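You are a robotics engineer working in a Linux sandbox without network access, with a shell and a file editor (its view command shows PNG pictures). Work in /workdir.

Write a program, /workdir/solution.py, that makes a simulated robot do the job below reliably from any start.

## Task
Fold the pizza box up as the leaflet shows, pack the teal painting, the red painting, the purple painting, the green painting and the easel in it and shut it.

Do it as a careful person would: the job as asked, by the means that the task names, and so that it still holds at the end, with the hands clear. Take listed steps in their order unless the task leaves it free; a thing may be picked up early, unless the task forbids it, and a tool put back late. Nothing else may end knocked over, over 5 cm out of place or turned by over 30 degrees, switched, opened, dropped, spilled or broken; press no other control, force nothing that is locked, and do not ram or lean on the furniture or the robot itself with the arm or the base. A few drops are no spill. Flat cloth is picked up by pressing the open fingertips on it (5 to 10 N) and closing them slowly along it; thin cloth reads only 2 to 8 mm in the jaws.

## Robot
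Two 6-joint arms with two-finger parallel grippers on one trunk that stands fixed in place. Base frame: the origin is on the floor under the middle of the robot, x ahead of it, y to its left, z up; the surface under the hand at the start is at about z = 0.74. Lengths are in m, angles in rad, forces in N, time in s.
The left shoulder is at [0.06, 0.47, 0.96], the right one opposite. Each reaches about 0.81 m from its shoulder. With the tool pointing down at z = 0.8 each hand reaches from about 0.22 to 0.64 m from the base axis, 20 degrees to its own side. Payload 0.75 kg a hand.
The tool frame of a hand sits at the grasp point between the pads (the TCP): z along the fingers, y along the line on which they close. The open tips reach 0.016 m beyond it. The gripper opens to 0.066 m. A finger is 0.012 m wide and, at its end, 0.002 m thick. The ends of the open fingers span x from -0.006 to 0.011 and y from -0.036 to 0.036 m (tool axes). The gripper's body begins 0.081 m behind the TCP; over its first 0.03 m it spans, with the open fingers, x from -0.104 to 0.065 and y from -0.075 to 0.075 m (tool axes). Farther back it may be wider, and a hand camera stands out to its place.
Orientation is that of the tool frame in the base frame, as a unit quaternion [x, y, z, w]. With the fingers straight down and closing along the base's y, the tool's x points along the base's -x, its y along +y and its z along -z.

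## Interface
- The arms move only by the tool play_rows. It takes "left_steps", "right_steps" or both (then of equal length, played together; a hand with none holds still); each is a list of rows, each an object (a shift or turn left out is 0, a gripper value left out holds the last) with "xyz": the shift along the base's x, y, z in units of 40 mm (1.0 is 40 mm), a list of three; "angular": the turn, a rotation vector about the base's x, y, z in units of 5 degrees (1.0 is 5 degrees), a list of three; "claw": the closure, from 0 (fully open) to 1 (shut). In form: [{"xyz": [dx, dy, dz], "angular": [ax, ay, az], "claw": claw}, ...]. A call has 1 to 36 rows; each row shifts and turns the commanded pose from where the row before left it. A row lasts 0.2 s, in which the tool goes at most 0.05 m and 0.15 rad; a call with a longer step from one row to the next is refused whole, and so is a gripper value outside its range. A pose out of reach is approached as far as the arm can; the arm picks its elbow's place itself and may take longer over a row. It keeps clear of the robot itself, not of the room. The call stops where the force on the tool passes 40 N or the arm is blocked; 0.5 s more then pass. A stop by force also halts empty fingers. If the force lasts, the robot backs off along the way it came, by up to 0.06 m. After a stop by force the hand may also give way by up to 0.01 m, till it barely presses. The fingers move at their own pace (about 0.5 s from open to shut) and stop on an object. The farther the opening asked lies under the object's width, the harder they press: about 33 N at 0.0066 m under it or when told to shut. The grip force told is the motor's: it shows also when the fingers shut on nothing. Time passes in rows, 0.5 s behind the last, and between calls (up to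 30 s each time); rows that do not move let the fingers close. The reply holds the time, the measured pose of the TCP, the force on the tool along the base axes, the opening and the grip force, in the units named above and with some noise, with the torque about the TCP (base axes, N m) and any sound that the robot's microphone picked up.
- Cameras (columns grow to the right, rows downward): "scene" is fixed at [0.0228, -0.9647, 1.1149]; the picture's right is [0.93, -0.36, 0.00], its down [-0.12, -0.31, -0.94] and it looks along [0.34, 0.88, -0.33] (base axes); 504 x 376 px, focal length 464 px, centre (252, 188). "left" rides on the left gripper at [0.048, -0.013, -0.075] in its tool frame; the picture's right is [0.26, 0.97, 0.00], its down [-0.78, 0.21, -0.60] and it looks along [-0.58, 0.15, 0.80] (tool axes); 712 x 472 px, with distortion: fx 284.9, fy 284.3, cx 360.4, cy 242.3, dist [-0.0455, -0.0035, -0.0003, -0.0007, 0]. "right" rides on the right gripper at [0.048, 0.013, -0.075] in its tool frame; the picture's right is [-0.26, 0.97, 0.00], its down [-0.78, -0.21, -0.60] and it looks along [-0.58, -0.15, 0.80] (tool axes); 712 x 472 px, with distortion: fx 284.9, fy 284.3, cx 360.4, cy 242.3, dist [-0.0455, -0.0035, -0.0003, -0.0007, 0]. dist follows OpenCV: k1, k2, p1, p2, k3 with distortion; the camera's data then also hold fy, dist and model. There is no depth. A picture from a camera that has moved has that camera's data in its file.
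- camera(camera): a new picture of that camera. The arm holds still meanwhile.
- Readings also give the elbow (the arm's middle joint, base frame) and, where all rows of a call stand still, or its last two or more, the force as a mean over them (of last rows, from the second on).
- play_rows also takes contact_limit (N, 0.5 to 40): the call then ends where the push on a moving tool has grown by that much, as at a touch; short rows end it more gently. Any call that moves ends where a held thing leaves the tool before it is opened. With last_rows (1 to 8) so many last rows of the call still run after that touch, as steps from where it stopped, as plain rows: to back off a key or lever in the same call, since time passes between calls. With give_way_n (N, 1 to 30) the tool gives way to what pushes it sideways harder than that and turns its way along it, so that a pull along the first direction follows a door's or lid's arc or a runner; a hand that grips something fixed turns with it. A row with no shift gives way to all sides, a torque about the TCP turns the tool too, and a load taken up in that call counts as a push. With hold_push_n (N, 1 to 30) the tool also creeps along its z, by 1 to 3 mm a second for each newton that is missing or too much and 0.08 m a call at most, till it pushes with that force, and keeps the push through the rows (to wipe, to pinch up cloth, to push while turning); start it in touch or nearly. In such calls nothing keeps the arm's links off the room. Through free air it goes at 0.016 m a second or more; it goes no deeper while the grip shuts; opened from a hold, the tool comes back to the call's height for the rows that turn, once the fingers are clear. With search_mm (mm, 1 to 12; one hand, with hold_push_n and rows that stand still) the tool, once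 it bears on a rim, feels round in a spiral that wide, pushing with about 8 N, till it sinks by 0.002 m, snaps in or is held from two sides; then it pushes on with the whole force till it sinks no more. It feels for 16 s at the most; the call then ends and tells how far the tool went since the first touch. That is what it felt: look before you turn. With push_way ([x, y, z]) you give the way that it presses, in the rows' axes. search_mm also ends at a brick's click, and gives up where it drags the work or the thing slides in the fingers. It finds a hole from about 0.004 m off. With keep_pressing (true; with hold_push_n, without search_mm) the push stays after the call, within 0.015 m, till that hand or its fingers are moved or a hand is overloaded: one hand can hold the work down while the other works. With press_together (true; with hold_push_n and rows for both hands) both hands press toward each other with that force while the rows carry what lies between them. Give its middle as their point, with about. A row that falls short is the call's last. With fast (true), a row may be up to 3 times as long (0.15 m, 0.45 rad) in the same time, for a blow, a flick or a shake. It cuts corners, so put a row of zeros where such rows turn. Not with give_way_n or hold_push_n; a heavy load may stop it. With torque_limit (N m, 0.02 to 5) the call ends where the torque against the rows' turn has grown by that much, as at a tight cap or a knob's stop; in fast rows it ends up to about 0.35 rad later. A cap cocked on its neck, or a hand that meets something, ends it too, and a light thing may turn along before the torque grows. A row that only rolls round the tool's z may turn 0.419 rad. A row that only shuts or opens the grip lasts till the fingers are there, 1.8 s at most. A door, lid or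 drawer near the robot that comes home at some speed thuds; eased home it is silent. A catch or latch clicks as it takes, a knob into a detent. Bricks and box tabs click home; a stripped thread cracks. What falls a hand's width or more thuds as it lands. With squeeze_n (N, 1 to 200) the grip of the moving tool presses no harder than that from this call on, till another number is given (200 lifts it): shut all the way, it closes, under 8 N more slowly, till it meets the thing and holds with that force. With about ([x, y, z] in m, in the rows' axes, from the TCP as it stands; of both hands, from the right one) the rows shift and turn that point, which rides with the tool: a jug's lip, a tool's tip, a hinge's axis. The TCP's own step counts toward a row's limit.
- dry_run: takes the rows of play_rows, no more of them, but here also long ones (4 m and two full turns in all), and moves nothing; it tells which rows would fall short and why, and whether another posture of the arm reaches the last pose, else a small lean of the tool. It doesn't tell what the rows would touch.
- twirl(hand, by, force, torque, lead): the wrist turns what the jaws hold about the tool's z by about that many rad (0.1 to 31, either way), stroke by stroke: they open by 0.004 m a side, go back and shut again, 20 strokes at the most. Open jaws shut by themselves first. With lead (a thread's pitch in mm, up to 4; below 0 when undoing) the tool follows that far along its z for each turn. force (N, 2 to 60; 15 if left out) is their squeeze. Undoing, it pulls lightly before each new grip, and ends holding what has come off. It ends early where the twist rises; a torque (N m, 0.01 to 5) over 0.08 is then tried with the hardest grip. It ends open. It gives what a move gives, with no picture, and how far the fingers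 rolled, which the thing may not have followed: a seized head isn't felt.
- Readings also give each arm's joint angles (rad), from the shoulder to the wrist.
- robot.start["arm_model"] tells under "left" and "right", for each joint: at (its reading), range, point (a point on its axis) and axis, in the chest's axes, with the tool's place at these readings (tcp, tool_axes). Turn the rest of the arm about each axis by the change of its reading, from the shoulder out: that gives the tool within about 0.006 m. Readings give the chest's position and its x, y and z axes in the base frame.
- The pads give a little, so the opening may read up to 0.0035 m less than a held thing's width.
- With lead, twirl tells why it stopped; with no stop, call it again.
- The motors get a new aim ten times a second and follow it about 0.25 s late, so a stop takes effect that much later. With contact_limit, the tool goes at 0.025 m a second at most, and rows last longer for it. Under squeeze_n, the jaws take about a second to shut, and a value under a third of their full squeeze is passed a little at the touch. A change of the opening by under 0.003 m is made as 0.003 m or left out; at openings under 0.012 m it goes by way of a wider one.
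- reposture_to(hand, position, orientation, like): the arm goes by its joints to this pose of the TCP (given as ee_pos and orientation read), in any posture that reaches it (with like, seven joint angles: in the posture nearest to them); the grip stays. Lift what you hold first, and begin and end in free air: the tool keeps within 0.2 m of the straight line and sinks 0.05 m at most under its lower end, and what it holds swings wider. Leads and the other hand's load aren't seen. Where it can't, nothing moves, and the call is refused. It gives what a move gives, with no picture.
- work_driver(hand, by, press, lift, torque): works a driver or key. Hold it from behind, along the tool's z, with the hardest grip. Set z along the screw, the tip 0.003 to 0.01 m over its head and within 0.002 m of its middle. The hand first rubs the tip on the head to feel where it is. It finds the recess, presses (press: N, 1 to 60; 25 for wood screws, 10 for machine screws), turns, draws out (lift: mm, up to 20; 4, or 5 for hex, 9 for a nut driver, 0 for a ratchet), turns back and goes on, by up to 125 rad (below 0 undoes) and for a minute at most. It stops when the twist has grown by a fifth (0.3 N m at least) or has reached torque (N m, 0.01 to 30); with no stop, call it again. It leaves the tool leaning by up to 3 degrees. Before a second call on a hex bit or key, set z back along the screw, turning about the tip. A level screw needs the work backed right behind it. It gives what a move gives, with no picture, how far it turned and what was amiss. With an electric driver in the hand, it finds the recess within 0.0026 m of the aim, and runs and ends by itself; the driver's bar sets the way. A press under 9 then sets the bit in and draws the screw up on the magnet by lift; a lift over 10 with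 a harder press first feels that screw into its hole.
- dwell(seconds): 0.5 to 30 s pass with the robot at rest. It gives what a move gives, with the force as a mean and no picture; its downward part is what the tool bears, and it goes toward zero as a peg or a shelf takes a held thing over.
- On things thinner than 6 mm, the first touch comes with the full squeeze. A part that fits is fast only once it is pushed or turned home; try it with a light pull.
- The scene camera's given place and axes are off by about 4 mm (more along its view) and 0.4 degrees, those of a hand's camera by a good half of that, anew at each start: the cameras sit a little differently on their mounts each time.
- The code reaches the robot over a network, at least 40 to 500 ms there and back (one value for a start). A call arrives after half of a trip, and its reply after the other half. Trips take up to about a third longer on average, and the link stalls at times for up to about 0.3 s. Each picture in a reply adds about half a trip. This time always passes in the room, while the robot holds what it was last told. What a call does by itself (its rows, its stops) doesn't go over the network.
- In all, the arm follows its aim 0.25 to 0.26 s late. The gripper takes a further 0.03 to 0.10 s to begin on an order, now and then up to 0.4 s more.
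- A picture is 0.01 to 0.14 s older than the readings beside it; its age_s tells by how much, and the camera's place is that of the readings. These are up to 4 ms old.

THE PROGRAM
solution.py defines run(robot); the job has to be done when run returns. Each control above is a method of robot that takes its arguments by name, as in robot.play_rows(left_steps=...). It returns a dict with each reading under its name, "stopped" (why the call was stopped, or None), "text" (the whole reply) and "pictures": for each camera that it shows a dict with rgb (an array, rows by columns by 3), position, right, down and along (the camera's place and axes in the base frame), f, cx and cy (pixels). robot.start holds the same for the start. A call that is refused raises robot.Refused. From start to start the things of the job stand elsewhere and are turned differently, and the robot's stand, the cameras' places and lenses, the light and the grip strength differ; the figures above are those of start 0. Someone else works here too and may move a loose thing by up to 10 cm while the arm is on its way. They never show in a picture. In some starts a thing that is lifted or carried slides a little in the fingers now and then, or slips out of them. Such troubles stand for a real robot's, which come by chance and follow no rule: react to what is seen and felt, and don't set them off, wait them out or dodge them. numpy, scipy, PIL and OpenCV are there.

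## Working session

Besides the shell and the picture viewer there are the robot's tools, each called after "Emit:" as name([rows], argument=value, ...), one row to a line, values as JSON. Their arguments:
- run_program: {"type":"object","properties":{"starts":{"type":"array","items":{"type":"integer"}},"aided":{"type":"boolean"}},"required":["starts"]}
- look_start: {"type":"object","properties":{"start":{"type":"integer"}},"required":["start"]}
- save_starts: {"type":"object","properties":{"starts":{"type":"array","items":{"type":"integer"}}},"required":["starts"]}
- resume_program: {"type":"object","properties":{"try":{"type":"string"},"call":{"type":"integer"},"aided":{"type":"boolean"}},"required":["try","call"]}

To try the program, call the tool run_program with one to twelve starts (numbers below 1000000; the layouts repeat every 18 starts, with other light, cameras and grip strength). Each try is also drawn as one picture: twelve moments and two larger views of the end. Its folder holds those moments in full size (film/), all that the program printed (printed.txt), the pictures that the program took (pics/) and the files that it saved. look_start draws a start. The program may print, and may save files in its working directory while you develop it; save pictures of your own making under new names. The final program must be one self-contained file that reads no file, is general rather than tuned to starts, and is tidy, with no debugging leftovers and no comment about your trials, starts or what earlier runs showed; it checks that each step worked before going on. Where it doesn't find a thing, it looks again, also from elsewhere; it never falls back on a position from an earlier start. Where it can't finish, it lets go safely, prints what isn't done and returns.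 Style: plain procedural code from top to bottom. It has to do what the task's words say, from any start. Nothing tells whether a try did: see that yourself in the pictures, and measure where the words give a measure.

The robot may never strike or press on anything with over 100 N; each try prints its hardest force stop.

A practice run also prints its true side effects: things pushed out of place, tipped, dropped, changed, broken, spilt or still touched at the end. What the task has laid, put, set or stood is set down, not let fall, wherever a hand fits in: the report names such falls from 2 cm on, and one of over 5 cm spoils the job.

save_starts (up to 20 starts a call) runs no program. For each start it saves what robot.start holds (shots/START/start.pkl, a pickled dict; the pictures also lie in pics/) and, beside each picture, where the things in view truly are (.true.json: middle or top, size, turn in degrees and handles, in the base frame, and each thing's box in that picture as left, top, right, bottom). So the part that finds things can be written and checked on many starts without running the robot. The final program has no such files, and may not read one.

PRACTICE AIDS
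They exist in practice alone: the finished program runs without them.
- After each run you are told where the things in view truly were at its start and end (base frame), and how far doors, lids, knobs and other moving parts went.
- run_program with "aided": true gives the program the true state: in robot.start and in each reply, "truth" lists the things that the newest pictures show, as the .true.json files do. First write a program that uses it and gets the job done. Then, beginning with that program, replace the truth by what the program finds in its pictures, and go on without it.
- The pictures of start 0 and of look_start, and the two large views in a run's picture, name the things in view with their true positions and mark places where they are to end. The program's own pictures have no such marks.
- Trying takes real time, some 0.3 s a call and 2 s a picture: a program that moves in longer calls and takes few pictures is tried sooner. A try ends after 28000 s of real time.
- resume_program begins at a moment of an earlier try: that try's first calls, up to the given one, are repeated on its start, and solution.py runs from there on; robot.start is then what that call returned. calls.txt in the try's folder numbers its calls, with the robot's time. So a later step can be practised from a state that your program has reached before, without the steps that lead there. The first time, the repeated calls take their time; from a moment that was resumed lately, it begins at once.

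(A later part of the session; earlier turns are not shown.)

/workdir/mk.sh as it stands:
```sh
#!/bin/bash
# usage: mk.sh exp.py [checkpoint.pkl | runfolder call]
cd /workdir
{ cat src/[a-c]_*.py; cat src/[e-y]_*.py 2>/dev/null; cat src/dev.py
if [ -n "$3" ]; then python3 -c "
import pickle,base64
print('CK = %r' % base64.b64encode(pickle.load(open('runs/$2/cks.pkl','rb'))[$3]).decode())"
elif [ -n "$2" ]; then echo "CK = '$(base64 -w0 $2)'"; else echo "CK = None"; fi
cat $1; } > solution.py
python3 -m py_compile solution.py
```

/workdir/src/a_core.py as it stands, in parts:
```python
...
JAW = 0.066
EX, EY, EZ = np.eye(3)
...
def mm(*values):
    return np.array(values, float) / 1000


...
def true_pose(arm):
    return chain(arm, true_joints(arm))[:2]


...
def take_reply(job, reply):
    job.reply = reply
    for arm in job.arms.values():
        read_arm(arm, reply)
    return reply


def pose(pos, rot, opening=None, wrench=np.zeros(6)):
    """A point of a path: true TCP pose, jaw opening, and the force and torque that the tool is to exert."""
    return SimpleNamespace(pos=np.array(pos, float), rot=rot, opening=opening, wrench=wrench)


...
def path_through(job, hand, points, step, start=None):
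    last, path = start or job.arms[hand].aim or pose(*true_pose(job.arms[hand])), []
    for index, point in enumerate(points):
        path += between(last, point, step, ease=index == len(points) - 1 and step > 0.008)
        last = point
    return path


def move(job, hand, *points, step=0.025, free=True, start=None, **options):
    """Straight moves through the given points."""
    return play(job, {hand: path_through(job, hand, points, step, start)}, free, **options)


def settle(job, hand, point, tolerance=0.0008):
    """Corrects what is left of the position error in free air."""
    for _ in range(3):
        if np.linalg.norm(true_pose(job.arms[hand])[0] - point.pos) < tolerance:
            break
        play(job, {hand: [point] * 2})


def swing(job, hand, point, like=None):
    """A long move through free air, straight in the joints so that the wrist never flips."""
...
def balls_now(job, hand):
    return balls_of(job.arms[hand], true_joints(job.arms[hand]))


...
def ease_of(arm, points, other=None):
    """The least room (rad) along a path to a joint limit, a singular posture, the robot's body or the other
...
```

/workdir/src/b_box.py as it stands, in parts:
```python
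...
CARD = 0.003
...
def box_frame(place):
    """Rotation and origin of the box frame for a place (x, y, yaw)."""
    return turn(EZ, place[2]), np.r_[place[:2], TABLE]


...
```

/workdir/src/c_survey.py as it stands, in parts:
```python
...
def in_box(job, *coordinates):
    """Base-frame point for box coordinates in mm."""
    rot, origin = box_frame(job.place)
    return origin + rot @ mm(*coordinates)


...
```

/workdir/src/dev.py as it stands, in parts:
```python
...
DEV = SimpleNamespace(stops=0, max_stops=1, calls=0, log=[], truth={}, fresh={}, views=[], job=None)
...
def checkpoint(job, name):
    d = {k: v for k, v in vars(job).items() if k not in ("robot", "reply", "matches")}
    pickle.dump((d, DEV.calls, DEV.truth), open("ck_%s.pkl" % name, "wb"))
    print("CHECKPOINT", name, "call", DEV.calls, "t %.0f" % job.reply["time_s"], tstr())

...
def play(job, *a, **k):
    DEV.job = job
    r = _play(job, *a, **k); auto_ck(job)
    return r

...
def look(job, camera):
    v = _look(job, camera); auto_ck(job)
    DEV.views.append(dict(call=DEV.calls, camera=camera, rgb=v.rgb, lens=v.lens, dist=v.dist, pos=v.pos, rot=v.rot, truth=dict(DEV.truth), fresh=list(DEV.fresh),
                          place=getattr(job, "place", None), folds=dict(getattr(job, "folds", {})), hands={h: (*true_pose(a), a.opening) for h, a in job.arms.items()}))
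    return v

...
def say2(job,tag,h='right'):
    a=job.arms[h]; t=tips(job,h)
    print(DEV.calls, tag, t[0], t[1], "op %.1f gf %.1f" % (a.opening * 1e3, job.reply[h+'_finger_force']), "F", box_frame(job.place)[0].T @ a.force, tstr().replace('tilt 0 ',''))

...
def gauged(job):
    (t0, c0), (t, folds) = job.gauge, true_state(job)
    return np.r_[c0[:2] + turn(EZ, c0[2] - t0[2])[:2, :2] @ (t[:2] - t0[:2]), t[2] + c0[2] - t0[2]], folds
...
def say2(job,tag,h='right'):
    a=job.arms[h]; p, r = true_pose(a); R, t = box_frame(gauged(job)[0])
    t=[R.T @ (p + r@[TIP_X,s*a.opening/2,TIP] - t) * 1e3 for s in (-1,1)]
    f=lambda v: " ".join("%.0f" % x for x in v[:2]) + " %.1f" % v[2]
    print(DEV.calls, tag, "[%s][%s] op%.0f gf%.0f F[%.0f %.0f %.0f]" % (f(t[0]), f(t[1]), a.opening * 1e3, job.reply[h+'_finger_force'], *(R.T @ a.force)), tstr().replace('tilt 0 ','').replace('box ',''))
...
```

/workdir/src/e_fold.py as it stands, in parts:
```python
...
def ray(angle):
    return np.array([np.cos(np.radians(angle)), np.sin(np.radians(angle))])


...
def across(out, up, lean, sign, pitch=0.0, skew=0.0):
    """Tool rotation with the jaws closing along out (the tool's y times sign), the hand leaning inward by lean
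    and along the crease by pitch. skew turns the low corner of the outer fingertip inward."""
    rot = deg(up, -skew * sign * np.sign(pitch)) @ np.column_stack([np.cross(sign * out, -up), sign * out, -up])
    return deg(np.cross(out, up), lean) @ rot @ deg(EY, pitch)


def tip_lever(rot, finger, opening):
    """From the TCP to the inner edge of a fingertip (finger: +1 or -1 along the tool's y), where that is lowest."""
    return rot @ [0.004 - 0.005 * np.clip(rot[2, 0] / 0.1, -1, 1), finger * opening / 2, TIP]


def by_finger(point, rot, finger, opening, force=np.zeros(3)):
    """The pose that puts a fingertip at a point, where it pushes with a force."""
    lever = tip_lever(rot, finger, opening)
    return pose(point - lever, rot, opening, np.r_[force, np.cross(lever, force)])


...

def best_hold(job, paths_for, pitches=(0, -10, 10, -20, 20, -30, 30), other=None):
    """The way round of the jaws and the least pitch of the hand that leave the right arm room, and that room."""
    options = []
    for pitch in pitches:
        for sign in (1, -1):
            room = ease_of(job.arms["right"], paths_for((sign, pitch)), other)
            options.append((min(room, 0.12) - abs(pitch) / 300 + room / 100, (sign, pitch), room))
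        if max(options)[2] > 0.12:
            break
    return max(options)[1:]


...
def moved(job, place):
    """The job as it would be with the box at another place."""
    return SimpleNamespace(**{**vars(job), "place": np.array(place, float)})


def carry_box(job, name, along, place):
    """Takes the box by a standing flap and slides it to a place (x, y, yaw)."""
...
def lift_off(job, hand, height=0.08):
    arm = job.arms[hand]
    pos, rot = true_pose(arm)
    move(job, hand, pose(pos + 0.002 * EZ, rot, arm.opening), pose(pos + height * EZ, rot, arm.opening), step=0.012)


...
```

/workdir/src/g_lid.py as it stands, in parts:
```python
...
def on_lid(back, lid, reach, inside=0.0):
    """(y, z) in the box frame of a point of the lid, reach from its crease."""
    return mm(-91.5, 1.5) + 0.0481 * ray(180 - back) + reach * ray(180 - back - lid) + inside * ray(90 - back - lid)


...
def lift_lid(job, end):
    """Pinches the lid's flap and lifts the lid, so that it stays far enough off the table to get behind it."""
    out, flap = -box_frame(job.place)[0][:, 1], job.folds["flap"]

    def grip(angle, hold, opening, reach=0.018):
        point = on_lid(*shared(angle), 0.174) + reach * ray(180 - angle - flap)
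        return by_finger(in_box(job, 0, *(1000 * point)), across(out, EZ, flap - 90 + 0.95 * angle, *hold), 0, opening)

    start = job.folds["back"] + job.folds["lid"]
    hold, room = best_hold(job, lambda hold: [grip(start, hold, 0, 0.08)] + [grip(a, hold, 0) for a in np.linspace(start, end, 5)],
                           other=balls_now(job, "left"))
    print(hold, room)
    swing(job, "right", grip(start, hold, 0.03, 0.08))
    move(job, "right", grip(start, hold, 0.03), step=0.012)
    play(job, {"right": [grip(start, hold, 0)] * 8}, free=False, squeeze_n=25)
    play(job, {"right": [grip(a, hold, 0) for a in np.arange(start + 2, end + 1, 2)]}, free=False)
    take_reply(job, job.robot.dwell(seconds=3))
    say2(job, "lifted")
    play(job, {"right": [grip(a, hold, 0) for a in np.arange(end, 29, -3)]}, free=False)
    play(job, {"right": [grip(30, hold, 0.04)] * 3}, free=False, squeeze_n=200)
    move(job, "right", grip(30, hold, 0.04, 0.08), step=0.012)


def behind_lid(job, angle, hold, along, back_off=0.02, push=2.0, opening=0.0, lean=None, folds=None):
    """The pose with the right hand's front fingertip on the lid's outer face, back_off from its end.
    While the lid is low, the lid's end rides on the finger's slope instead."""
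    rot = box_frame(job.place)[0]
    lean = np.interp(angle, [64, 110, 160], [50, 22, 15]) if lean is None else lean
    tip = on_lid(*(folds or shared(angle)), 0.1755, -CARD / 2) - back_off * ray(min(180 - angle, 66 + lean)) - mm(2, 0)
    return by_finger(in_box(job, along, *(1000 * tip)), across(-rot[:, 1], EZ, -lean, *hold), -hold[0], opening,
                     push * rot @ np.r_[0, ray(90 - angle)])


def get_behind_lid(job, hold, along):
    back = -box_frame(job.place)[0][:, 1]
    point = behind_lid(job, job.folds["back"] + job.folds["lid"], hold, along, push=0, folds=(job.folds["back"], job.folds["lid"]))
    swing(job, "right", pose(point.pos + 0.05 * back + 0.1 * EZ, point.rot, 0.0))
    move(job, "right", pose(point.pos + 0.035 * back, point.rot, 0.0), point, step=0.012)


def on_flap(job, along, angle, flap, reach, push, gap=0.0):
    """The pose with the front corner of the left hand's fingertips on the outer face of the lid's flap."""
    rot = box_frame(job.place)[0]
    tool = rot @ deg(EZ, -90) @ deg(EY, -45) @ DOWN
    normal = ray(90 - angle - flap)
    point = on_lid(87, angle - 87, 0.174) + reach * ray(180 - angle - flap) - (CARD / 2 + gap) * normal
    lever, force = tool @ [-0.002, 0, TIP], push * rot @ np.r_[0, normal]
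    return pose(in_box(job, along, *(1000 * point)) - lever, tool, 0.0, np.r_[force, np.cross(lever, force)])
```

Emit:
resume_program(try="071_start16", call=654, aided=true)

```text
start 16: the program ran to its end; ended at 1953 s after 19 calls; force stops 0; side effects: none; picture: runs/074_start16/film.png
truly, at the start (base frame, m): pizza box middle [0.383, -0.211, 0.741], turned -171.0 degrees; teal painting middle [0.462, 0.14, 0.757], turned -74.0 degrees; pizza box inside top [0.384, -0.213, 0.743], turned -171.0 degrees; red painting middle [0.487, 0.054, 0.757], turned -73.0 degrees; purple painting middle [0.553, 0.167, 0.757], turned -75.0 degrees; green painting middle [0.579, 0.081, 0.757], turned -72.0 degrees; easel middle [0.657, 0.151, 0.758], turned -74.0 degrees; pizza box front wall middle [0.366, -0.097, 0.741], turned to -0.0 degrees (shut 90.0, open 0.0); pizza box wall top middle [0.362, -0.07, 0.741], turned to -0.0 degrees (shut 90.0, open 0.0); pizza box left side middle [0.503, -0.193, 0.741], turned to 0.0 degrees (shut 90.0, open 0.0); pizza box right side middle [0.264, -0.23, 0.741], turned to 0.0 degrees (shut 90.0, open 0.0); pizza box inner wall middle [0.358, -0.043, 0.741], turned to 0.0 degrees (shut 90.0, open 0.0); pizza box back wall middle [0.401, -0.326, 0.741], turned to -0.0 degrees (shut 90.0, open 0.0); pizza box left front ear middle [0.485, -0.077, 0.741], turned to -0.0 degrees (shut 90.0, open 0.0); pizza box right front ear middle [0.246, -0.114, 0.741], turned to -0.0 degrees (shut 90.0, open 0.0); pizza box left back ear middle [0.52, -0.307, 0.741], turned to 0.0 degrees (shut 90.0, open 0.0)
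truly, at the end (base frame, m): pizza box middle [0.381, -0.136, 0.741], turned -176.0 degrees; teal painting middle [0.462, 0.14, 0.757], turned -74.0 degrees; red painting middle [0.487, 0.054, 0.757], turned -73.0 degrees; purple painting middle [0.553, 0.167, 0.757], turned -75.0 degrees; green painting middle [0.579, 0.081, 0.757], turned -72.0 degrees; easel middle [0.657, 0.151, 0.758], turned -74.0 degrees; pizza box wall top middle [0.374, -0.048, 0.79], turned to 89.3 degrees (shut 90.0, open 0.0); pizza box lid flap middle [0.374, -0.056, 0.774], turned to 88.0 degrees (shut 90.0, open 0.0); pizza box back wall middle [0.388, -0.229, 0.766], turned to 87.3 degrees (shut 90.0, open 0.0); pizza box lid middle [0.381, -0.144, 0.792], turned to 91.3 degrees (shut 90.0, open 0.0); pizza box inner wall middle [0.374, -0.052, 0.766], turned to 89.9 degrees (shut 90.0, open 0.0); pizza box front wall middle [0.374, -0.045, 0.766], turned to 89.4 degrees (shut 90.0, open 0.0); pizza box right lid wing middle [0.291, -0.147, 0.773], turned to 94.1 degrees (shut 90.0, open 0.0); pizza box right side middle [0.284, -0.144, 0.766], turned to 89.2 degrees (shut 90.0, open 0.0); pizza box left lid wing middle [0.472, -0.133, 0.773], turned to 92.2 degrees (shut 90.0, open 0.0); pizza box left side middle [0.477, -0.129, 0.766], turned to 89.2 degrees (shut 90.0, open 0.0)
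truly, parts that move: pizza box front wall turns from 90 (shut) to 0 (open) degrees: -0 at the start, -0 to 89.4 on the way, 89.4 at the end; pizza box wall top turns from 90 (shut) to 0 (open) degrees: -0 at the start, -0 to 89.3 on the way, 89.3 at the end; pizza box left side turns from 90 (shut) to 0 (open) degrees: 0 at the start, 0 to 89.2 on the way, 89.2 at the end; pizza box right side turns from 90 (shut) to 0 (open) degrees: 0 at the start, 0 to 89.2 on the way, 89.2 at the end; pizza box inner wall turns from 90 (shut) to 0 (open) degrees: 0 at the start, 0 to 89.9 on the way, 89.9 at the end; pizza box back wall turns from 90 (shut) to 0 (open) degrees: -0 at the start, -0 to 90.5 on the way, 87.3 at the end; pizza box left front ear turns from 90 (shut) to 0 (open) degrees: -0 at the start, -0 to -0 on the way, -0 at the end; pizza box right front ear turns from 90 (shut) to 0 (open) degrees: -0 at the start, -0 to -0 on the way, -0 at the end
[(np.float64(-1.01), 1, 0), (np.float64(0.1), 1, -15), (np.float64(-1.03), 1, 15), (np.float64(-1.01), -1, 0), (np.float64(-1.03), -1, -15), (np.float64(0.16), -1, 15)]
660 pre b90 a150 f54 rho20 gap8.8 c [ 82.5 137. ] e [ 97.4 119.1] Agap0.6 B [-95.5  33.3] FL [12.6 -1.1] FR [0.5 3.6] box1.9 t 0
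661 156/53 b90 a157 f61 rho22 gap0.7 c [ 87.9 105.3] e [101.1  92.1] Agap5.8 B [-94.9  32.6] FL [-13.7  -0.8] FR [-0.8  2.4] box1.5 t 0
662 159/78 b88 a163 f82 rho22 gap-0.0 c [83.6 81.3] e [90.1 63.9] Agap10.6 B [-96.8  32.6] FL [-13.3  -1.5] FR [-2.5 -0.2] box1.5 t 0
663 161/95 b86 a163 f108 rho22 gap-0.5 c [72.1 77.8] e [70.9 59.3] Agap11.4 B [-97.7  32.9] FL [-10.7  -2.9] FR [-4.1 -3.2] box1.4 t 0
664 163/102 b86 a164 f120 rho22 gap-0.9 c [67.3 76.4] e [62.2 58.5] Agap12.1 B [-97.6  32.9] FL [-9.3 -2.8] FR [-4.9 -2.5] box1.2 t 0
665 168/102 b85 a161 f119 rho31 gap-0.5 c [64.6 76.2] e [61.9 66.6] Agap10.3 B [-98.   33.7] FL [-2.4  1.9] FR [-3. -1.] box2.6 t 0
666 172/100 b86 a164 f118 rho36 gap-0.4 c [66.  61.6] e [63.9 57.1] Agap13.3 B [-97.8  33.8] FL [5.2 3.4] FR [-2.8 -0.8] box3.6 t 0
CHECKPOINT in call 666 t 1916 385 -144 y4 t0 | be89,89 w93,95,118 L86,78
667 pressed b87 a178 f88 rho6 gap0.1 c [82.  48.8] e [82.6 14.4] Agap24.7 B [-101.    33.8] FL [ 3.7 13.7] FR [-1.7  2.7] box8.6 t 0
668 right off b87 a178 f88 rho6 gap-0.2 c [81.7 48.7] e [82.6 14.1] Agap104.0 B [-130.5  112. ] FL [ 4.4 14.8] FR [ 1.5 -7.2] box9.2 t 0
670 off b87 a179 f88 rho-78 gap20.5 c [ 97.5 133.3] e [82.6 13.2] Agap106.8 B [-132.2  114.8] FL [-18.7  -1.2] FR [ 1.  -3.8] box10.8 t 0
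671 20s b87 a179 f88 rho-84 gap20.8 c [ 97.5 139.4] e [82.6 13.2] Agap109.5 B [-132.4  117.3] FL [-4.7 -1. ] FR [ 0. -3.] box10.8 t 0
```

View /workdir/runs/074_start16/film.png

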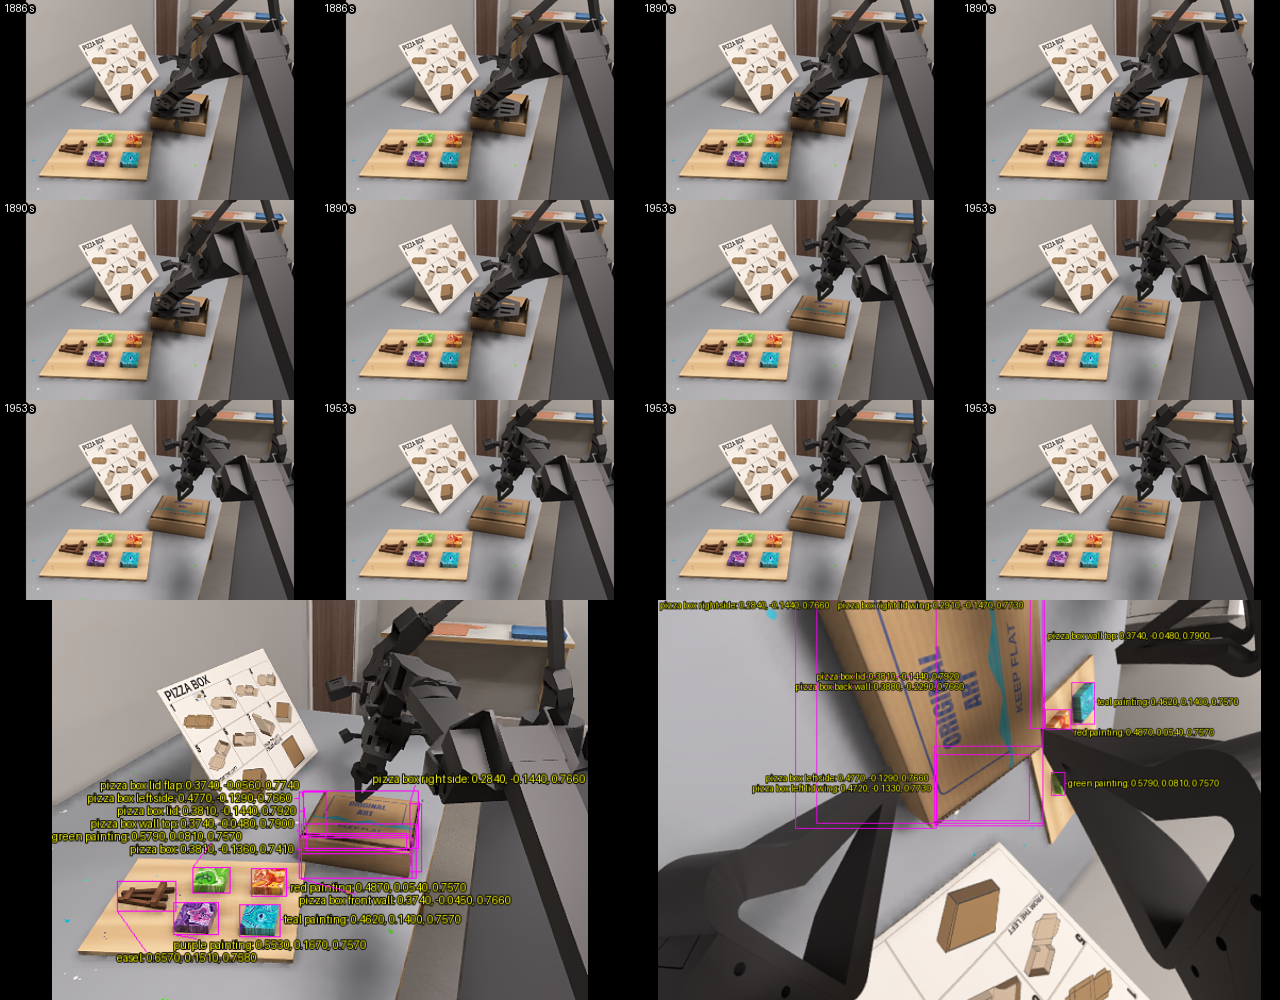

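View /workdir/tmp/layouts.png

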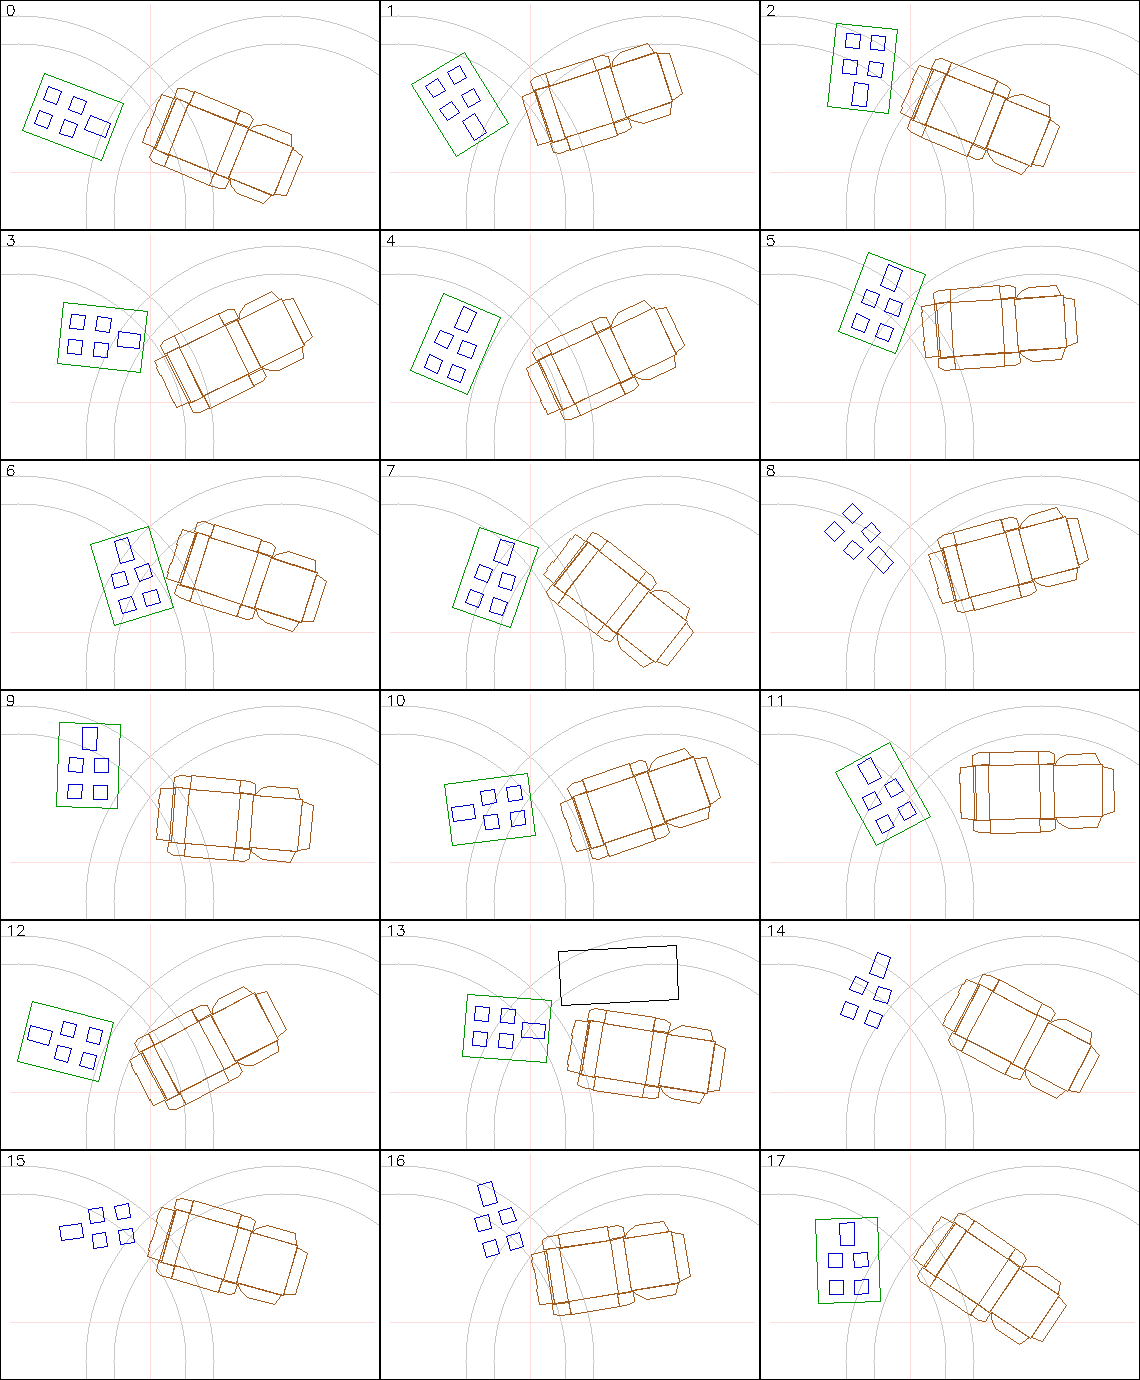

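```bash
cd /workdir; cat tmp/layouts.py; ls shots tmp; cat tmp/off.py; ls shots/5 shots/5/pics; cat shots/5/pics/*scene*.true.json | head -c 3000
```

```text
import sys,pickle,json,glob
sys.path.insert(0,'/workdir')
from solution import *
def load(s):
    T={}
    for f in sorted(glob.glob('shots/%d/pics/*.true.json'%s)):
        for t in json.load(open(f))['things']: T[t['name']]=t
    return T
if __name__=='__main__':
  tiles=[]
  for s in range(18):
    T=load(s); im=np.full((230,380,3),255,np.uint8); sc=280
    P=lambda p:(int(150-p[1]*sc),int(228-p[0]*sc))
    def poly(pts,c,fill=False):
        a=np.array([P(p) for p in pts],np.int32)
        cv2.fillPoly(im,[a],c) if fill else cv2.polylines(im,[a],True,c)
    for y in (0.47,-0.47):
        for r in (0.6,0.7): cv2.circle(im,P((0.06,y)),int(r*sc),(200,200,200))
    cv2.line(im,P((0.2,0.5)),P((0.2,-0.8)),(220,220,255)); cv2.line(im,P((0,0)),P((0.8,0)),(220,220,255))
    if 'pizza box' in T:
        b=T['pizza box']; pl=np.r_[b['centre'][:2],np.radians(b['yaw']%360-180)]; R,t=box_frame(pl)
        for p in PANELS.values(): poly(p.outline@R[:2,:2].T+t[:2],(30,90,160))
    for n,t in T.items():
        if 'pizza' in n or 'size' not in t: continue
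        R=deg(EZ,t['yaw'])[:2,:2]; c=np.array(t.get('centre',t.get('top')))[:2]
        poly(np.array([[1,1],[1,-1],[-1,-1],[-1,1]])*np.array(t['size'][:2])/2@R.T+c,(0,0,0) if 'leaf' in n else (0,150,0) if 'board' in n else (200,0,0))
    cv2.putText(im,str(s),(5,15),0,0.5,(0,0,0)); cv2.rectangle(im,(0,0),(379,229),(0,0,0)); tiles.append(im)
    print(s,[ (n,t.get('centre'),t.get('yaw'),t.get('size')) for n,t in T.items() if n in('box leaflet',) or 'board' in n], set(T)-{n for n in T if 'pizza' in n or 'painting' in n or 'easel' in n or 'leaflet' in n})
  cv2.imwrite('tmp/a.png',np.vstack([np.hstack(tiles[i:i+3]) for i in range(0,18,3)]))
shots:
0
1
10
11
12
13
14
15
16
17
2
3
4
5
6
7
8
9

tmp:
a.png
b.png
ba.pkl
ba.py
c.png
calib.pkl
calib.py
cam.py
ck51.pkl
e_fold_old.py
fr.py
kfit.py
lag.py
lag2.py
lag3.py
layouts.png
layouts.py
m_left_0.png
m_left_1.png
m_right_0.png
m_right_1.png
m_scene_0.png
m_scene_1.png
mont.py
off.py
port.py
rect.py
stiff.py
stiff2.py
stiff3.py
t1.py
t2.py
t3.py
import sys,pickle
sys.path.insert(0,'/workdir')
from solution import *
def ck(run,call):
    d=pickle.loads(pickle.load(open('/workdir/runs/%s/cks.pkl'%run,'rb'))[call])
    return SimpleNamespace(**d[0])
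shots/5:
pics
start.pkl

shots/5/pics:
000_left.json
000_left.png
000_left.true.json
000_right.json
000_right.png
000_right.true.json
000_scene.json
000_scene.png
000_scene.true.json
{"time_s": 0.0, "things": [{"name": "pizza box", "centre": [0.465, -0.241, 0.741], "size": [0.193, 0.183, 0.003], "yaw": -176.0, "tilt": 0, "foot_top_z": [0.74, 0.743], "box": [221, 172, 355, 245]}, {"name": "teal painting", "centre": [0.482, 0.176, 0.757], "size": [0.05, 0.05, 0.016], "yaw": -111.0, "tilt": 0, "foot_top_z": [0.749, 0.765], "box": [66, 268, 104, 303]}, {"name": "pizza box inside", "top": [0.465, -0.243, 0.743], "size": [0.166, 0.146], "yaw": -176.0}, {"name": "red painting", "centre": [0.449, 0.092, 0.757], "size": [0.05, 0.05, 0.016], "yaw": -110.0, "tilt": 0, "foot_top_z": [0.749, 0.765], "box": [125, 256, 163, 289]}, {"name": "purple painting", "centre": [0.57, 0.142, 0.757], "size": [0.05, 0.05, 0.016], "yaw": -112.0, "tilt": 0, "foot_top_z": [0.749, 0.765], "box": [64, 235, 97, 265]}, {"name": "green painting", "centre": [0.538, 0.058, 0.757], "size": [0.05, 0.05, 0.016], "yaw": -109.0, "tilt": 0, "foot_top_z": [0.749, 0.765], "box": [117, 225, 152, 254]}, {"name": "easel", "centre": [0.643, 0.066, 0.758], "size": [0.052, 0.08, 0.018], "yaw": -111.0, "tilt": 0, "foot_top_z": [0.749, 0.767], "box": [88, 204, 118, 233]}, {"name": "pizza box right front ear", "centre": [0.336, -0.133, 0.741], "handles": [[0.338, -0.11, 0.741]], "moves": "turns", "axis": [1.0, 0.08, 0.0], "pivot": [0.337, -0.162, 0.741], "now": -0.0, "shut_open": [90.0, 0.0], "box": [274, 244, 315, 269]}, {"name": "pizza box right side", "centre": [0.344, -0.25, 0.741], "moves": "turns", "axis": [-0.08, 1.0, 0.0], "pivot": [0.369, -0.248, 0.741], "now": 0.0, "shut_open": [90.0, 0.0], "box": [295, 206, 374,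 256]}, {"name": "pizza box front wall", "centre": [0.456, -0.125, 0.741], "moves": "turns", "axis": [1.0, 0.08, 0.0], "pivot": [0.458, -0.15, 0.741], "now": -0.0, "shut_open": [90.0, 0.0], "box": [201, 203, 294, 257]}, {"name": "pizza box wall top", "centre": [0.454, -0.098, 0.741], "moves": "turns", "axis": [1.0, 0.08, 0.0], "pivot": [0.454, -0.102, 0.741], "now": -0.0, "shut_open": [90.0, 0.0], "box": [201, 213, 274, 257]}, {"name": "pizza box inner wall", "centre": [0.452, -0.071, 0.741], "handles": [[0.451, -0.056, 0.741]], "moves": "turns", "axis": [1.0, 0.08, 0.0], "pivot": [0.454, -0.095, 0.741], "now": 0.0, "shut_open": [90.0, 0.0], "box": [182, 214, 272, 270]}, {"name": "mini painting board", "centre": [0.554, 0.1, 0.744], "size": [0.22, 0.3, 0.009], "yaw": -111.0, "tilt": 0, "foot_top_z": [0.74, 0.749], "box": [40, 195, 193, 328]}, {"name": "pizza box right back ear", "centre": [0.353, -0.365, 0.741], "handles": [[0.359, -0.385, 0.741]], "moves": "turns", "axis": [-1.0, -0.08, 0.0], "pivot": [0.351, -0.338, 0.741], "now": 0.0, "shut_open": [90.0, 0.0], "box": [355, 196, 385, 215]}, {"name": "pizza box back wall", "centre": [0.474, -0.356, 0.741], "moves": "turns", "axis": [-1.0, -0.08, 0.0], "pivot": [0.472, -0.332, 0.741], "now": -0.0, "shut_open": [90.0, 0.0], "box": [283, 165, 368, 205]}, {"name": "pizza box left front ear", "centre": [0.576, -0.1
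```

```bash
cd /workdir; python3 - <<'EOF'
s=open('src/e_fold.py').read()
s=s.replace('''def best_hold(job, paths_for, pitches=(0, -10, 10, -20, 20, -30, 30), other=None):
    """The way round of the jaws and the least pitch of the hand that leave the right arm room, and that room."""''','''def best_hold(job, paths_for, pitches=(0, -10, 10, -20, 20, -30, 30), other=None, hand="right"):
    """The way round of the jaws and the least pitch of the hand that leave the arm room, and that room."""''')
s=s.replace('room = ease_of(job.arms["right"], paths_for((sign, pitch)), other)','room = ease_of(job.arms[hand], paths_for((sign, pitch)), other)')
open('src/e_fold.py','w').write(s)
s=open('src/g_lid.py').read()
s=s[:s.index('def on_flap')]
s=s.replace("    print(hold, room)\n","")
s+='''def fingertip(job, hand, finger):
    """(y, z) in the box frame of a fingertip's inner edge."""
    pos, rot = true_pose(job.arms[hand])
    box_rot, origin = box_frame(job.place)
    return (box_rot.T @ (pos + tip_lever(rot, finger, job.arms[hand].opening) - origin))[1:]


def astride(job, hold, forward, down):
    """The right hand's pose with one fingertip behind the back wall and the other on the lid, which stands at 150 degrees."""
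    box_rot = box_frame(job.place)[0]
    rot, force = across(-box_rot[:, 1], EZ, -42.5, *hold), down * box_rot @ np.r_[0, ray(-60)]
    point = by_finger(in_box(job, 0, -94, 34), rot, hold[0], 0.063, forward * box_rot[:, 1])
    point.wrench = point.wrench + np.r_[force, np.cross(tip_lever(rot, -hold[0], 0.063), force)]
    return point


def from_front(job, hold, tip, opening=0.0, force=(0, 0), lean=42):
    """The left hand's pose, leaning out over the front wall, with the lower fingertip at (y, z) in the box frame."""
    box_rot = box_frame(job.place)[0]
    return by_finger(in_box(job, 0, *(1000 * tip)), across(box_rot[:, 1], EZ, -lean, *hold), hold[0], opening,
                     box_rot @ np.r_[0, force])


def on_flap(angle, flap):
    """(y, z) of the point of the flap's outer face where the finger pushes it, the lid standing at an angle."""
    return on_lid(86, angle - 86, 0.174) + 0.023 * ray(180 - angle - flap) - CARD / 2 * ray(90 - angle - flap)


def push_lid_over(job):
    """The right hand gets behind the lid and pushes it over, coming down to its hinge; returns its hold."""
    def point(angle, hold):
        back_off = np.interp(angle, [85, 130, 148], [0.02, 0.07, 0.125])
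        return behind_lid(job, angle, hold, back_off, 0.28 / (0.1755 - back_off), np.interp(angle, [100, 140], [0, 0.063]))

    start = job.folds["back"] + job.folds["lid"]
    hold, room = best_hold(job, lambda hold: [point(angle, hold) for angle in np.linspace(start, 148, 9)]
                           + [astride(job, hold, 0, 0)], other=balls_now(job, "left"))
    print("push", hold, room)
    get_behind_lid(job, hold)
    play(job, {"right": [point(angle, hold) for angle in np.r_[np.arange(start + 1, 130, 1.5), 130:149]]}, free=False)
    move(job, "right", astride(job, hold, 1, 6), step=0.005, free=False)
    return hold


def tuck_flap(job, left, right):
    """The left hand takes the lid by its corner, bends the flap in against the right hand, and leads it into the box."""
    rest, heel, lead = job.folds["flap"], fingertip(job, "right", right[0])[0], np.zeros(2)
    pos, rot = true_pose(job.arms["left"])
    ready = from_front(job, left, on_flap(150, rest) + mm(8, 12), 0.031)
    move(job, "left", pose(pos + 0.003 * EZ, rot, 0.0), from_front(job, left, mm(135, 70)),
         from_front(job, left, mm(135, 150), 0.031), ready, step=0.012)
    settle(job, "left", ready); tell(job, "ready", left, right)
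    stages = np.array([(148, rest - 4), (155, rest + 4), (158, 82), (160, 96), (162, 102), (167, 102), (172, 101), (173, 100)])
    for last, stage in zip(stages, stages[1:]):
        paths, shift = {"left": [], "right": []}, [fingertip(job, "right", right[0])[0] - heel, 0]
        for angle, flap in np.vstack([np.linspace(last, stage, 3 + int(np.abs((stage - last) / [1, 3]).max()))[1:], stage]):
            push = 9 * np.clip((flap - rest) / 40, 0, 1)
            paths["left"].append(from_front(job, left, on_flap(angle, flap) + shift + lead, 0.031, push * ray(90 - angle - flap) - [0, 1.5]))
            paths["right"].append(astride(job, right, 1 + 0.7 * push, np.interp(angle, [150, 160], [6, 2])))
        play(job, paths, free=False)
        miss = on_flap(*stage) + [fingertip(job, "right", right[0])[0] - heel, 0] - fingertip(job, "left", left[0])
        lead = np.clip(lead + 0.6 * miss, -0.012, 0.012)
        tell(job, "%d/%d" % tuple(stage), left, right)
    tip = fingertip(job, "left", left[0])
    play(job, {"left": path_through(job, "left", [from_front(job, left, tip + mm(10, 3), 0.044)], 0.004),
               "right": [astride(job, right, push, 2) for push in (5, 3, 1)]}, free=False)
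    tell(job, "let go", left, right)
    job.place = job.place + np.r_[box_frame(job.place)[0][:2, 1] * (fingertip(job, "right", right[0])[0] - heel + 0.003), 0]
    move(job, "left", from_front(job, left, mm(100, 110), 0.044), from_front(job, left, mm(62, 100)), step=0.012)
    move(job, "left", from_front(job, left, mm(62, 70), 0, (0, -4)), from_front(job, left, mm(62, 53), 0, (0, -14)), step=0.004, free=False)
    tell(job, "pressed", left, right)


def shut_box(job):
    left, room = best_hold(job, lambda hold: [from_front(job, hold, mm(*tip)) for tip in ((135, 150), (60, 100), (60, 50))], hand="left")
    print("left", left, room)
    swing(job, "left", from_front(job, left, mm(87, 130)))
    move(job, "left", from_front(job, left, mm(87, 57)), step=0.012)
    settle(job, "left", from_front(job, left, mm(87, 57)))
    move(job, "left", from_front(job, left, mm(87, 52)), from_front(job, left, mm(87, 52), 0, (-4, -22)), step=0.004, free=False)
    say2(job, "anchor", "left")
    lift_lid(job, 74)
    job.place, job.folds = gauged(job); say2(job, "released")
    right = push_lid_over(job)
    tuck_flap(job, left, right)
    pos, rot = true_pose(job.arms["right"])
    back = -box_frame(job.place)[0][:, 1]
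    move(job, "right", pose(pos + 0.01 * back + 0.005 * EZ, rot, JAW), pose(pos + 0.03 * back + 0.08 * EZ, rot, JAW), step=0.012)
    take_reply(job, job.robot.dwell(seconds=3))
    lift_off(job, "left", 0.1)
    tell(job, "off", left, right)
'''
s=s.replace("def behind_lid(job, angle, hold, along, back_off=0.02, push=2.0, opening=0.0, lean=None, folds=None):","def behind_lid(job, angle, hold, back_off=0.02, push=2.0, opening=0.0, folds=None):")
s=s.replace("[50, 22, 15]) if lean is None else lean","[50, 22, 15])").replace("in_box(job, along, *(1000 * tip))","in_box(job, 0, *(1000 * tip))")
s=s.replace("def get_behind_lid(job, hold, along):","def get_behind_lid(job, hold):").replace("hold, along, push=0,","hold, push=0,")
open('src/g_lid.py','w').write(s)
open('src/dev.py','a').write('''
def tell(job,tag,left,right):
    place,f=gauged(job); j=moved(job,place); L=job.arms['left']; Rr=job.arms['right']; R=box_frame(place)[0]
    c=fingertip(j,'left',left[0]); a=f['back']+f['lid']; d=c-on_lid(f['back'],f['lid'],0.174); B=fingertip(j,'right',right[0])
    e=on_lid(f['back'],f['lid'],0.174)+0.0407*ray(180-a-f['flap'])
    print(DEV.calls,tag,'b%.0f a%.0f f%.0f rho%.0f gap%.1f'%(f['back'],a,f['flap'],1e3*d@ray(180-a-f['flap']),1e3*d@ray(270-a-f['flap'])-1.5),'c',c*1e3,'e',e*1e3,'B',B*1e3,'FL',(R.T@L.force)[1:],'FR',(R.T@Rr.force)[1:],'box',1e3*(place-job.place)[:2],'t',DEV.truth['pizza box']['tilt'])
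''')
EOF
cat > dev/x36.py <<'EOF'
def experiment(job):
    DEV.max_stops=0; look(job,'scene')
    job.place, job.folds = gauged(job)
    carry_box(job,'far side',-20,np.array([0.36,-0.25,0.0])); look(job,'scene'); job.place, job.folds = gauged(job); checkpoint(job,'far')
    shut_box(job); look(job,'scene'); say2(job,'end')
EOF
./mk.sh dev/x36.py 070_start16 624
```

```text
(no output)
```

Emit:
resume_program(try="070_start16", call=624, aided=true)

```text
start 16: the program ran to its end; ended at 1923 s after 44 calls; force stops 0; side effects: art box lid is still touched; picture: runs/075_start16/film.png
truly, at the start (base frame, m): pizza box middle [0.383, -0.211, 0.741], turned -171.0 degrees; teal painting middle [0.462, 0.14, 0.757], turned -74.0 degrees; pizza box inside top [0.384, -0.213, 0.743], turned -171.0 degrees; red painting middle [0.487, 0.054, 0.757], turned -73.0 degrees; purple painting middle [0.553, 0.167, 0.757], turned -75.0 degrees; green painting middle [0.579, 0.081, 0.757], turned -72.0 degrees; easel middle [0.657, 0.151, 0.758], turned -74.0 degrees; pizza box front wall middle [0.366, -0.097, 0.741], turned to -0.0 degrees (shut 90.0, open 0.0); pizza box wall top middle [0.362, -0.07, 0.741], turned to -0.0 degrees (shut 90.0, open 0.0); pizza box left side middle [0.503, -0.193, 0.741], turned to 0.0 degrees (shut 90.0, open 0.0); pizza box right side middle [0.264, -0.23, 0.741], turned to 0.0 degrees (shut 90.0, open 0.0); pizza box inner wall middle [0.358, -0.043, 0.741], turned to 0.0 degrees (shut 90.0, open 0.0); pizza box back wall middle [0.401, -0.326, 0.741], turned to -0.0 degrees (shut 90.0, open 0.0); pizza box left front ear middle [0.485, -0.077, 0.741], turned to -0.0 degrees (shut 90.0, open 0.0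); pizza box right front ear middle [0.246, -0.114, 0.741], turned to -0.0 degrees (shut 90.0, open 0.0); pizza box left back ear middle [0.52, -0.307, 0.741], turned to 0.0 degrees (shut 90.0, open 0.0)
truly, at the end (base frame, m): pizza box middle [0.354, -0.194, 0.741], turned -174.0 degrees; teal painting middle [0.462, 0.14, 0.757], turned -74.0 degrees; pizza box inside top [0.354, -0.196, 0.743], turned -174.0 degrees; red painting middle [0.487, 0.054, 0.757], turned -73.0 degrees; purple painting middle [0.553, 0.167, 0.757], turned -75.0 degrees; green painting middle [0.579, 0.081, 0.757], turned -72.0 degrees; easel middle [0.657, 0.151, 0.758], turned -74.0 degrees; pizza box lid middle [0.367, -0.315, 0.867], turned to 36.3 degrees (shut 90.0, open 0.0); pizza box lid flap middle [0.366, -0.299, 0.963], turned to 60.1 degrees (shut 90.0, open 0.0); pizza box wall top middle [0.344, -0.106, 0.79], turned to 78.4 degrees (shut 90.0, open 0.0); pizza box left lid wing middle [0.456, -0.286, 0.87], turned to 92.9 degrees (shut 90.0, open 0.0); pizza box front wall middle [0.343, -0.103, 0.766], turned to 89.5 degrees (shut 90.0, open 0.0); pizza box back wall middle [0.366, -0.3, 0.761], turned to 53.0 degrees (shut 90.0, open 0.0); pizza box left side middle [0.45, -0.183, 0.766], turned to 89.8 degrees (shut 90.0, open 0.0); pizza box right side middle [0.258, -0.205, 0.766], turned to 89.8 degrees (shut 90.0, open 0.0); pizza box right back ear middle [0.295, -0.291, 0.766], turned to 87.1 degrees (shut 90.0, open 0.0)
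truly, parts that move: pizza box front wall turns from 90 (shut) to 0 (open) degrees: -0 at the start, -0 to 90.7 on the way, 89.5 at the end; pizza box wall top turns from 90 (shut) to 0 (open) degrees: -0 at the start, -0 to 94.9 on the way, 78.4 at the end; pizza box left side turns from 90 (shut) to 0 (open) degrees: 0 at the start, 0 to 89.8 on the way, 89.8 at the end; pizza box right side turns from 90 (shut) to 0 (open) degrees: 0 at the start, 0 to 89.8 on the way, 89.8 at the end; pizza box inner wall turns from 90 (shut) to 0 (open) degrees: 0 at the start, 0 to 102.2 on the way, 100.6 at the end; pizza box back wall turns from 90 (shut) to 0 (open) degrees: -0 at the start, -1.8 to 90.5 on the way, 53 at the end; pizza box left front ear turns from 90 (shut) to 0 (open) degrees: -0 at the start, -0 to 90.9 on the way, 89.6 at the end; pizza box right front ear turns from 90 (shut) to 0 (open) degrees: -0 at the start, -0 to 90.9 on the way, 89.6 at the end
CHECKPOINT far call 631 t 1804 364 -247 y1 t0 | be82,83 w93,95,54
left (-1, 10) 0.1070853415436257
635 anchor [6 89 53.6][6 89 53.6] op0 gf26 F[-1 4 27] 364 -247 y1 t2 | be82,83 w93,95,54 L-2,0
641 lifted [2 -157 226.4][2 -156 225.4] op2 gf33 F[-6 -3 -2] 363 -246 y1 t3 | s90,89 fe91,91 be82,83 F91,93,86 w93,95,47 L-2,32
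644 released [3 -318 181.5][3 -279 186.9] op40 gf0 F[2 -0 -6] 363 -246 y1 t0 | s90,90 fe90,90 be82,83 F89,95,84 w93,95,52 L-2,12
push (-1, 0) 0.5
654 ready b90 a149 f52 rho17 gap7.9 c [ 77.5 140.9] e [ 96.6 123.4] B [-106.3   32.5] FL [-9.5 -3.7] FR [-2.   3.9] box [3.9 9.8] t 32
655 155/55 b90 a154 f53 rho8 gap9.8 c [ 77.1 133. ] e [101.3 108.1] B [-105.6   32.4] FL [5.3 9.6] FR [-5.5  1.6] box [5.  4.4] t 29
656 158/82 b76 a129 f112 rho103 gap-26.2 c [35.  82.2] e [ 25.5 148.5] B [-130.4   34.2] FL [18.7  2.2] FR [-6.2  1.7] box [-2.7 33.5] t 0
657 160/96 b76 a124 f64 rho46 gap-111.4 c [25.1 78.2] e [ 33.9 187.9] B [-132.6   35.9] FL [ 7.1 -1.6] FR [-0.4 -1.7] box [-6.3 42.7] t 0
658 162/102 b76 a124 f60 rho52 gap-114.6 c [37.9 76.2] e [ 34.3 189.9] B [-132.6   35.9] FL [-0.8 -4.3] FR [-0.8 -1.9] box [-6.6 43.4] t 0
659 167/102 b76 a123 f60 rho50 gap-116.8 c [35.1 75.7] e [ 32.8 191.4] B [-132.8   36.1] FL [-9.3 -1.5] FR [-1.  -0.9] box [-6.7 43.8] t 0
660 172/101 b76 a122 f60 rho49 gap-126.5 c [32.8 68.2] e [ 30.5 193.5] B [-133.7   36.2] FL [4.  2.4] FR [-0.1 -1.3] box [-6.7 44.7] t 0
661 173/100 b75 a121 f60 rho48 gap-143.1 c [31.3 54.6] e [ 26.5 196.3] B [-135.3   36.3] FL [4.8 3.3] FR [-0.3 -0.8] box [-7.1 46.3] t 0
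662 let go b72 a118 f60 rho52 gap-148.3 c [32.5 56.6] e [ 15.4 202.9] B [-141.    35.1] FL [14.1  2.9] FR [-0.7  3.6] box [-7.1 47.8] t 0
664 pressed b71 a116 f60 rho49 gap-185.7 c [30.9 23.7] e [  9.1 206.8] B [-143.3   34.4] FL [-4.8  5.2] FR [-0.1  2.5] box [-7.4 44.6] t 0
667 off b71 a108 f60 rho60 gap-106.2 c [ 26.8 123.4] e [-14.5 221.6] B [-176.7  114.2] FL [-8. -5.] FR [ 0.3 -4.6] box [-8.  46.7] t 0
668 end [-7 -177 114.2][-4 -129 159.3] op66 gf0 F[3 0 -5] 354 -194 y6 t0 | s90,90 fe90,90 be88,88 F90,78,101 w93,95,60 L71,36
```

```bash
cd /workdir; python3 - <<'EOF'
s=open('src/g_lid.py').read()
s=s.replace('''    swing(job, "left", from_front(job, left, mm(87, 130)))
    move(job, "left", from_front(job, left, mm(87, 57)), step=0.012)
    settle(job, "left", from_front(job, left, mm(87, 57)))
    move(job, "left", from_front(job, left, mm(87, 52)), from_front(job, left, mm(87, 52), 0, (-4, -22)), step=0.004, free=False)
    say2(job, "anchor", "left")
    lift_lid(job, 74)
    job.place, job.folds = gauged(job); say2(job, "released")
''','''    swing(job, "left", from_front(job, left, mm(84, 130)))
    move(job, "left", from_front(job, left, mm(84, 57)), step=0.012)
    settle(job, "left", from_front(job, left, mm(84, 57)))
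    move(job, "left", from_front(job, left, mm(84, 52)), from_front(job, left, mm(84, 52), 0, (-2, -16)), step=0.004, free=False)
    say2(job, "anchor", "left")
''')
open('src/g_lid.py','w').write(s)
EOF
cat > dev/x36.py <<'EOF'
def experiment(job):
    DEV.max_stops=0; look(job,'scene')
    job.place, job.folds = gauged(job)
    carry_box(job,'far side',-20,np.array([0.35,-0.19,0.0])); look(job,'scene'); job.place, job.folds = gauged(job); checkpoint(job,'far')
    shut_box(job); look(job,'scene'); say2(job,'end')
EOF
./mk.sh dev/x36.py 070_start16 644
```

```text
(no output)
```

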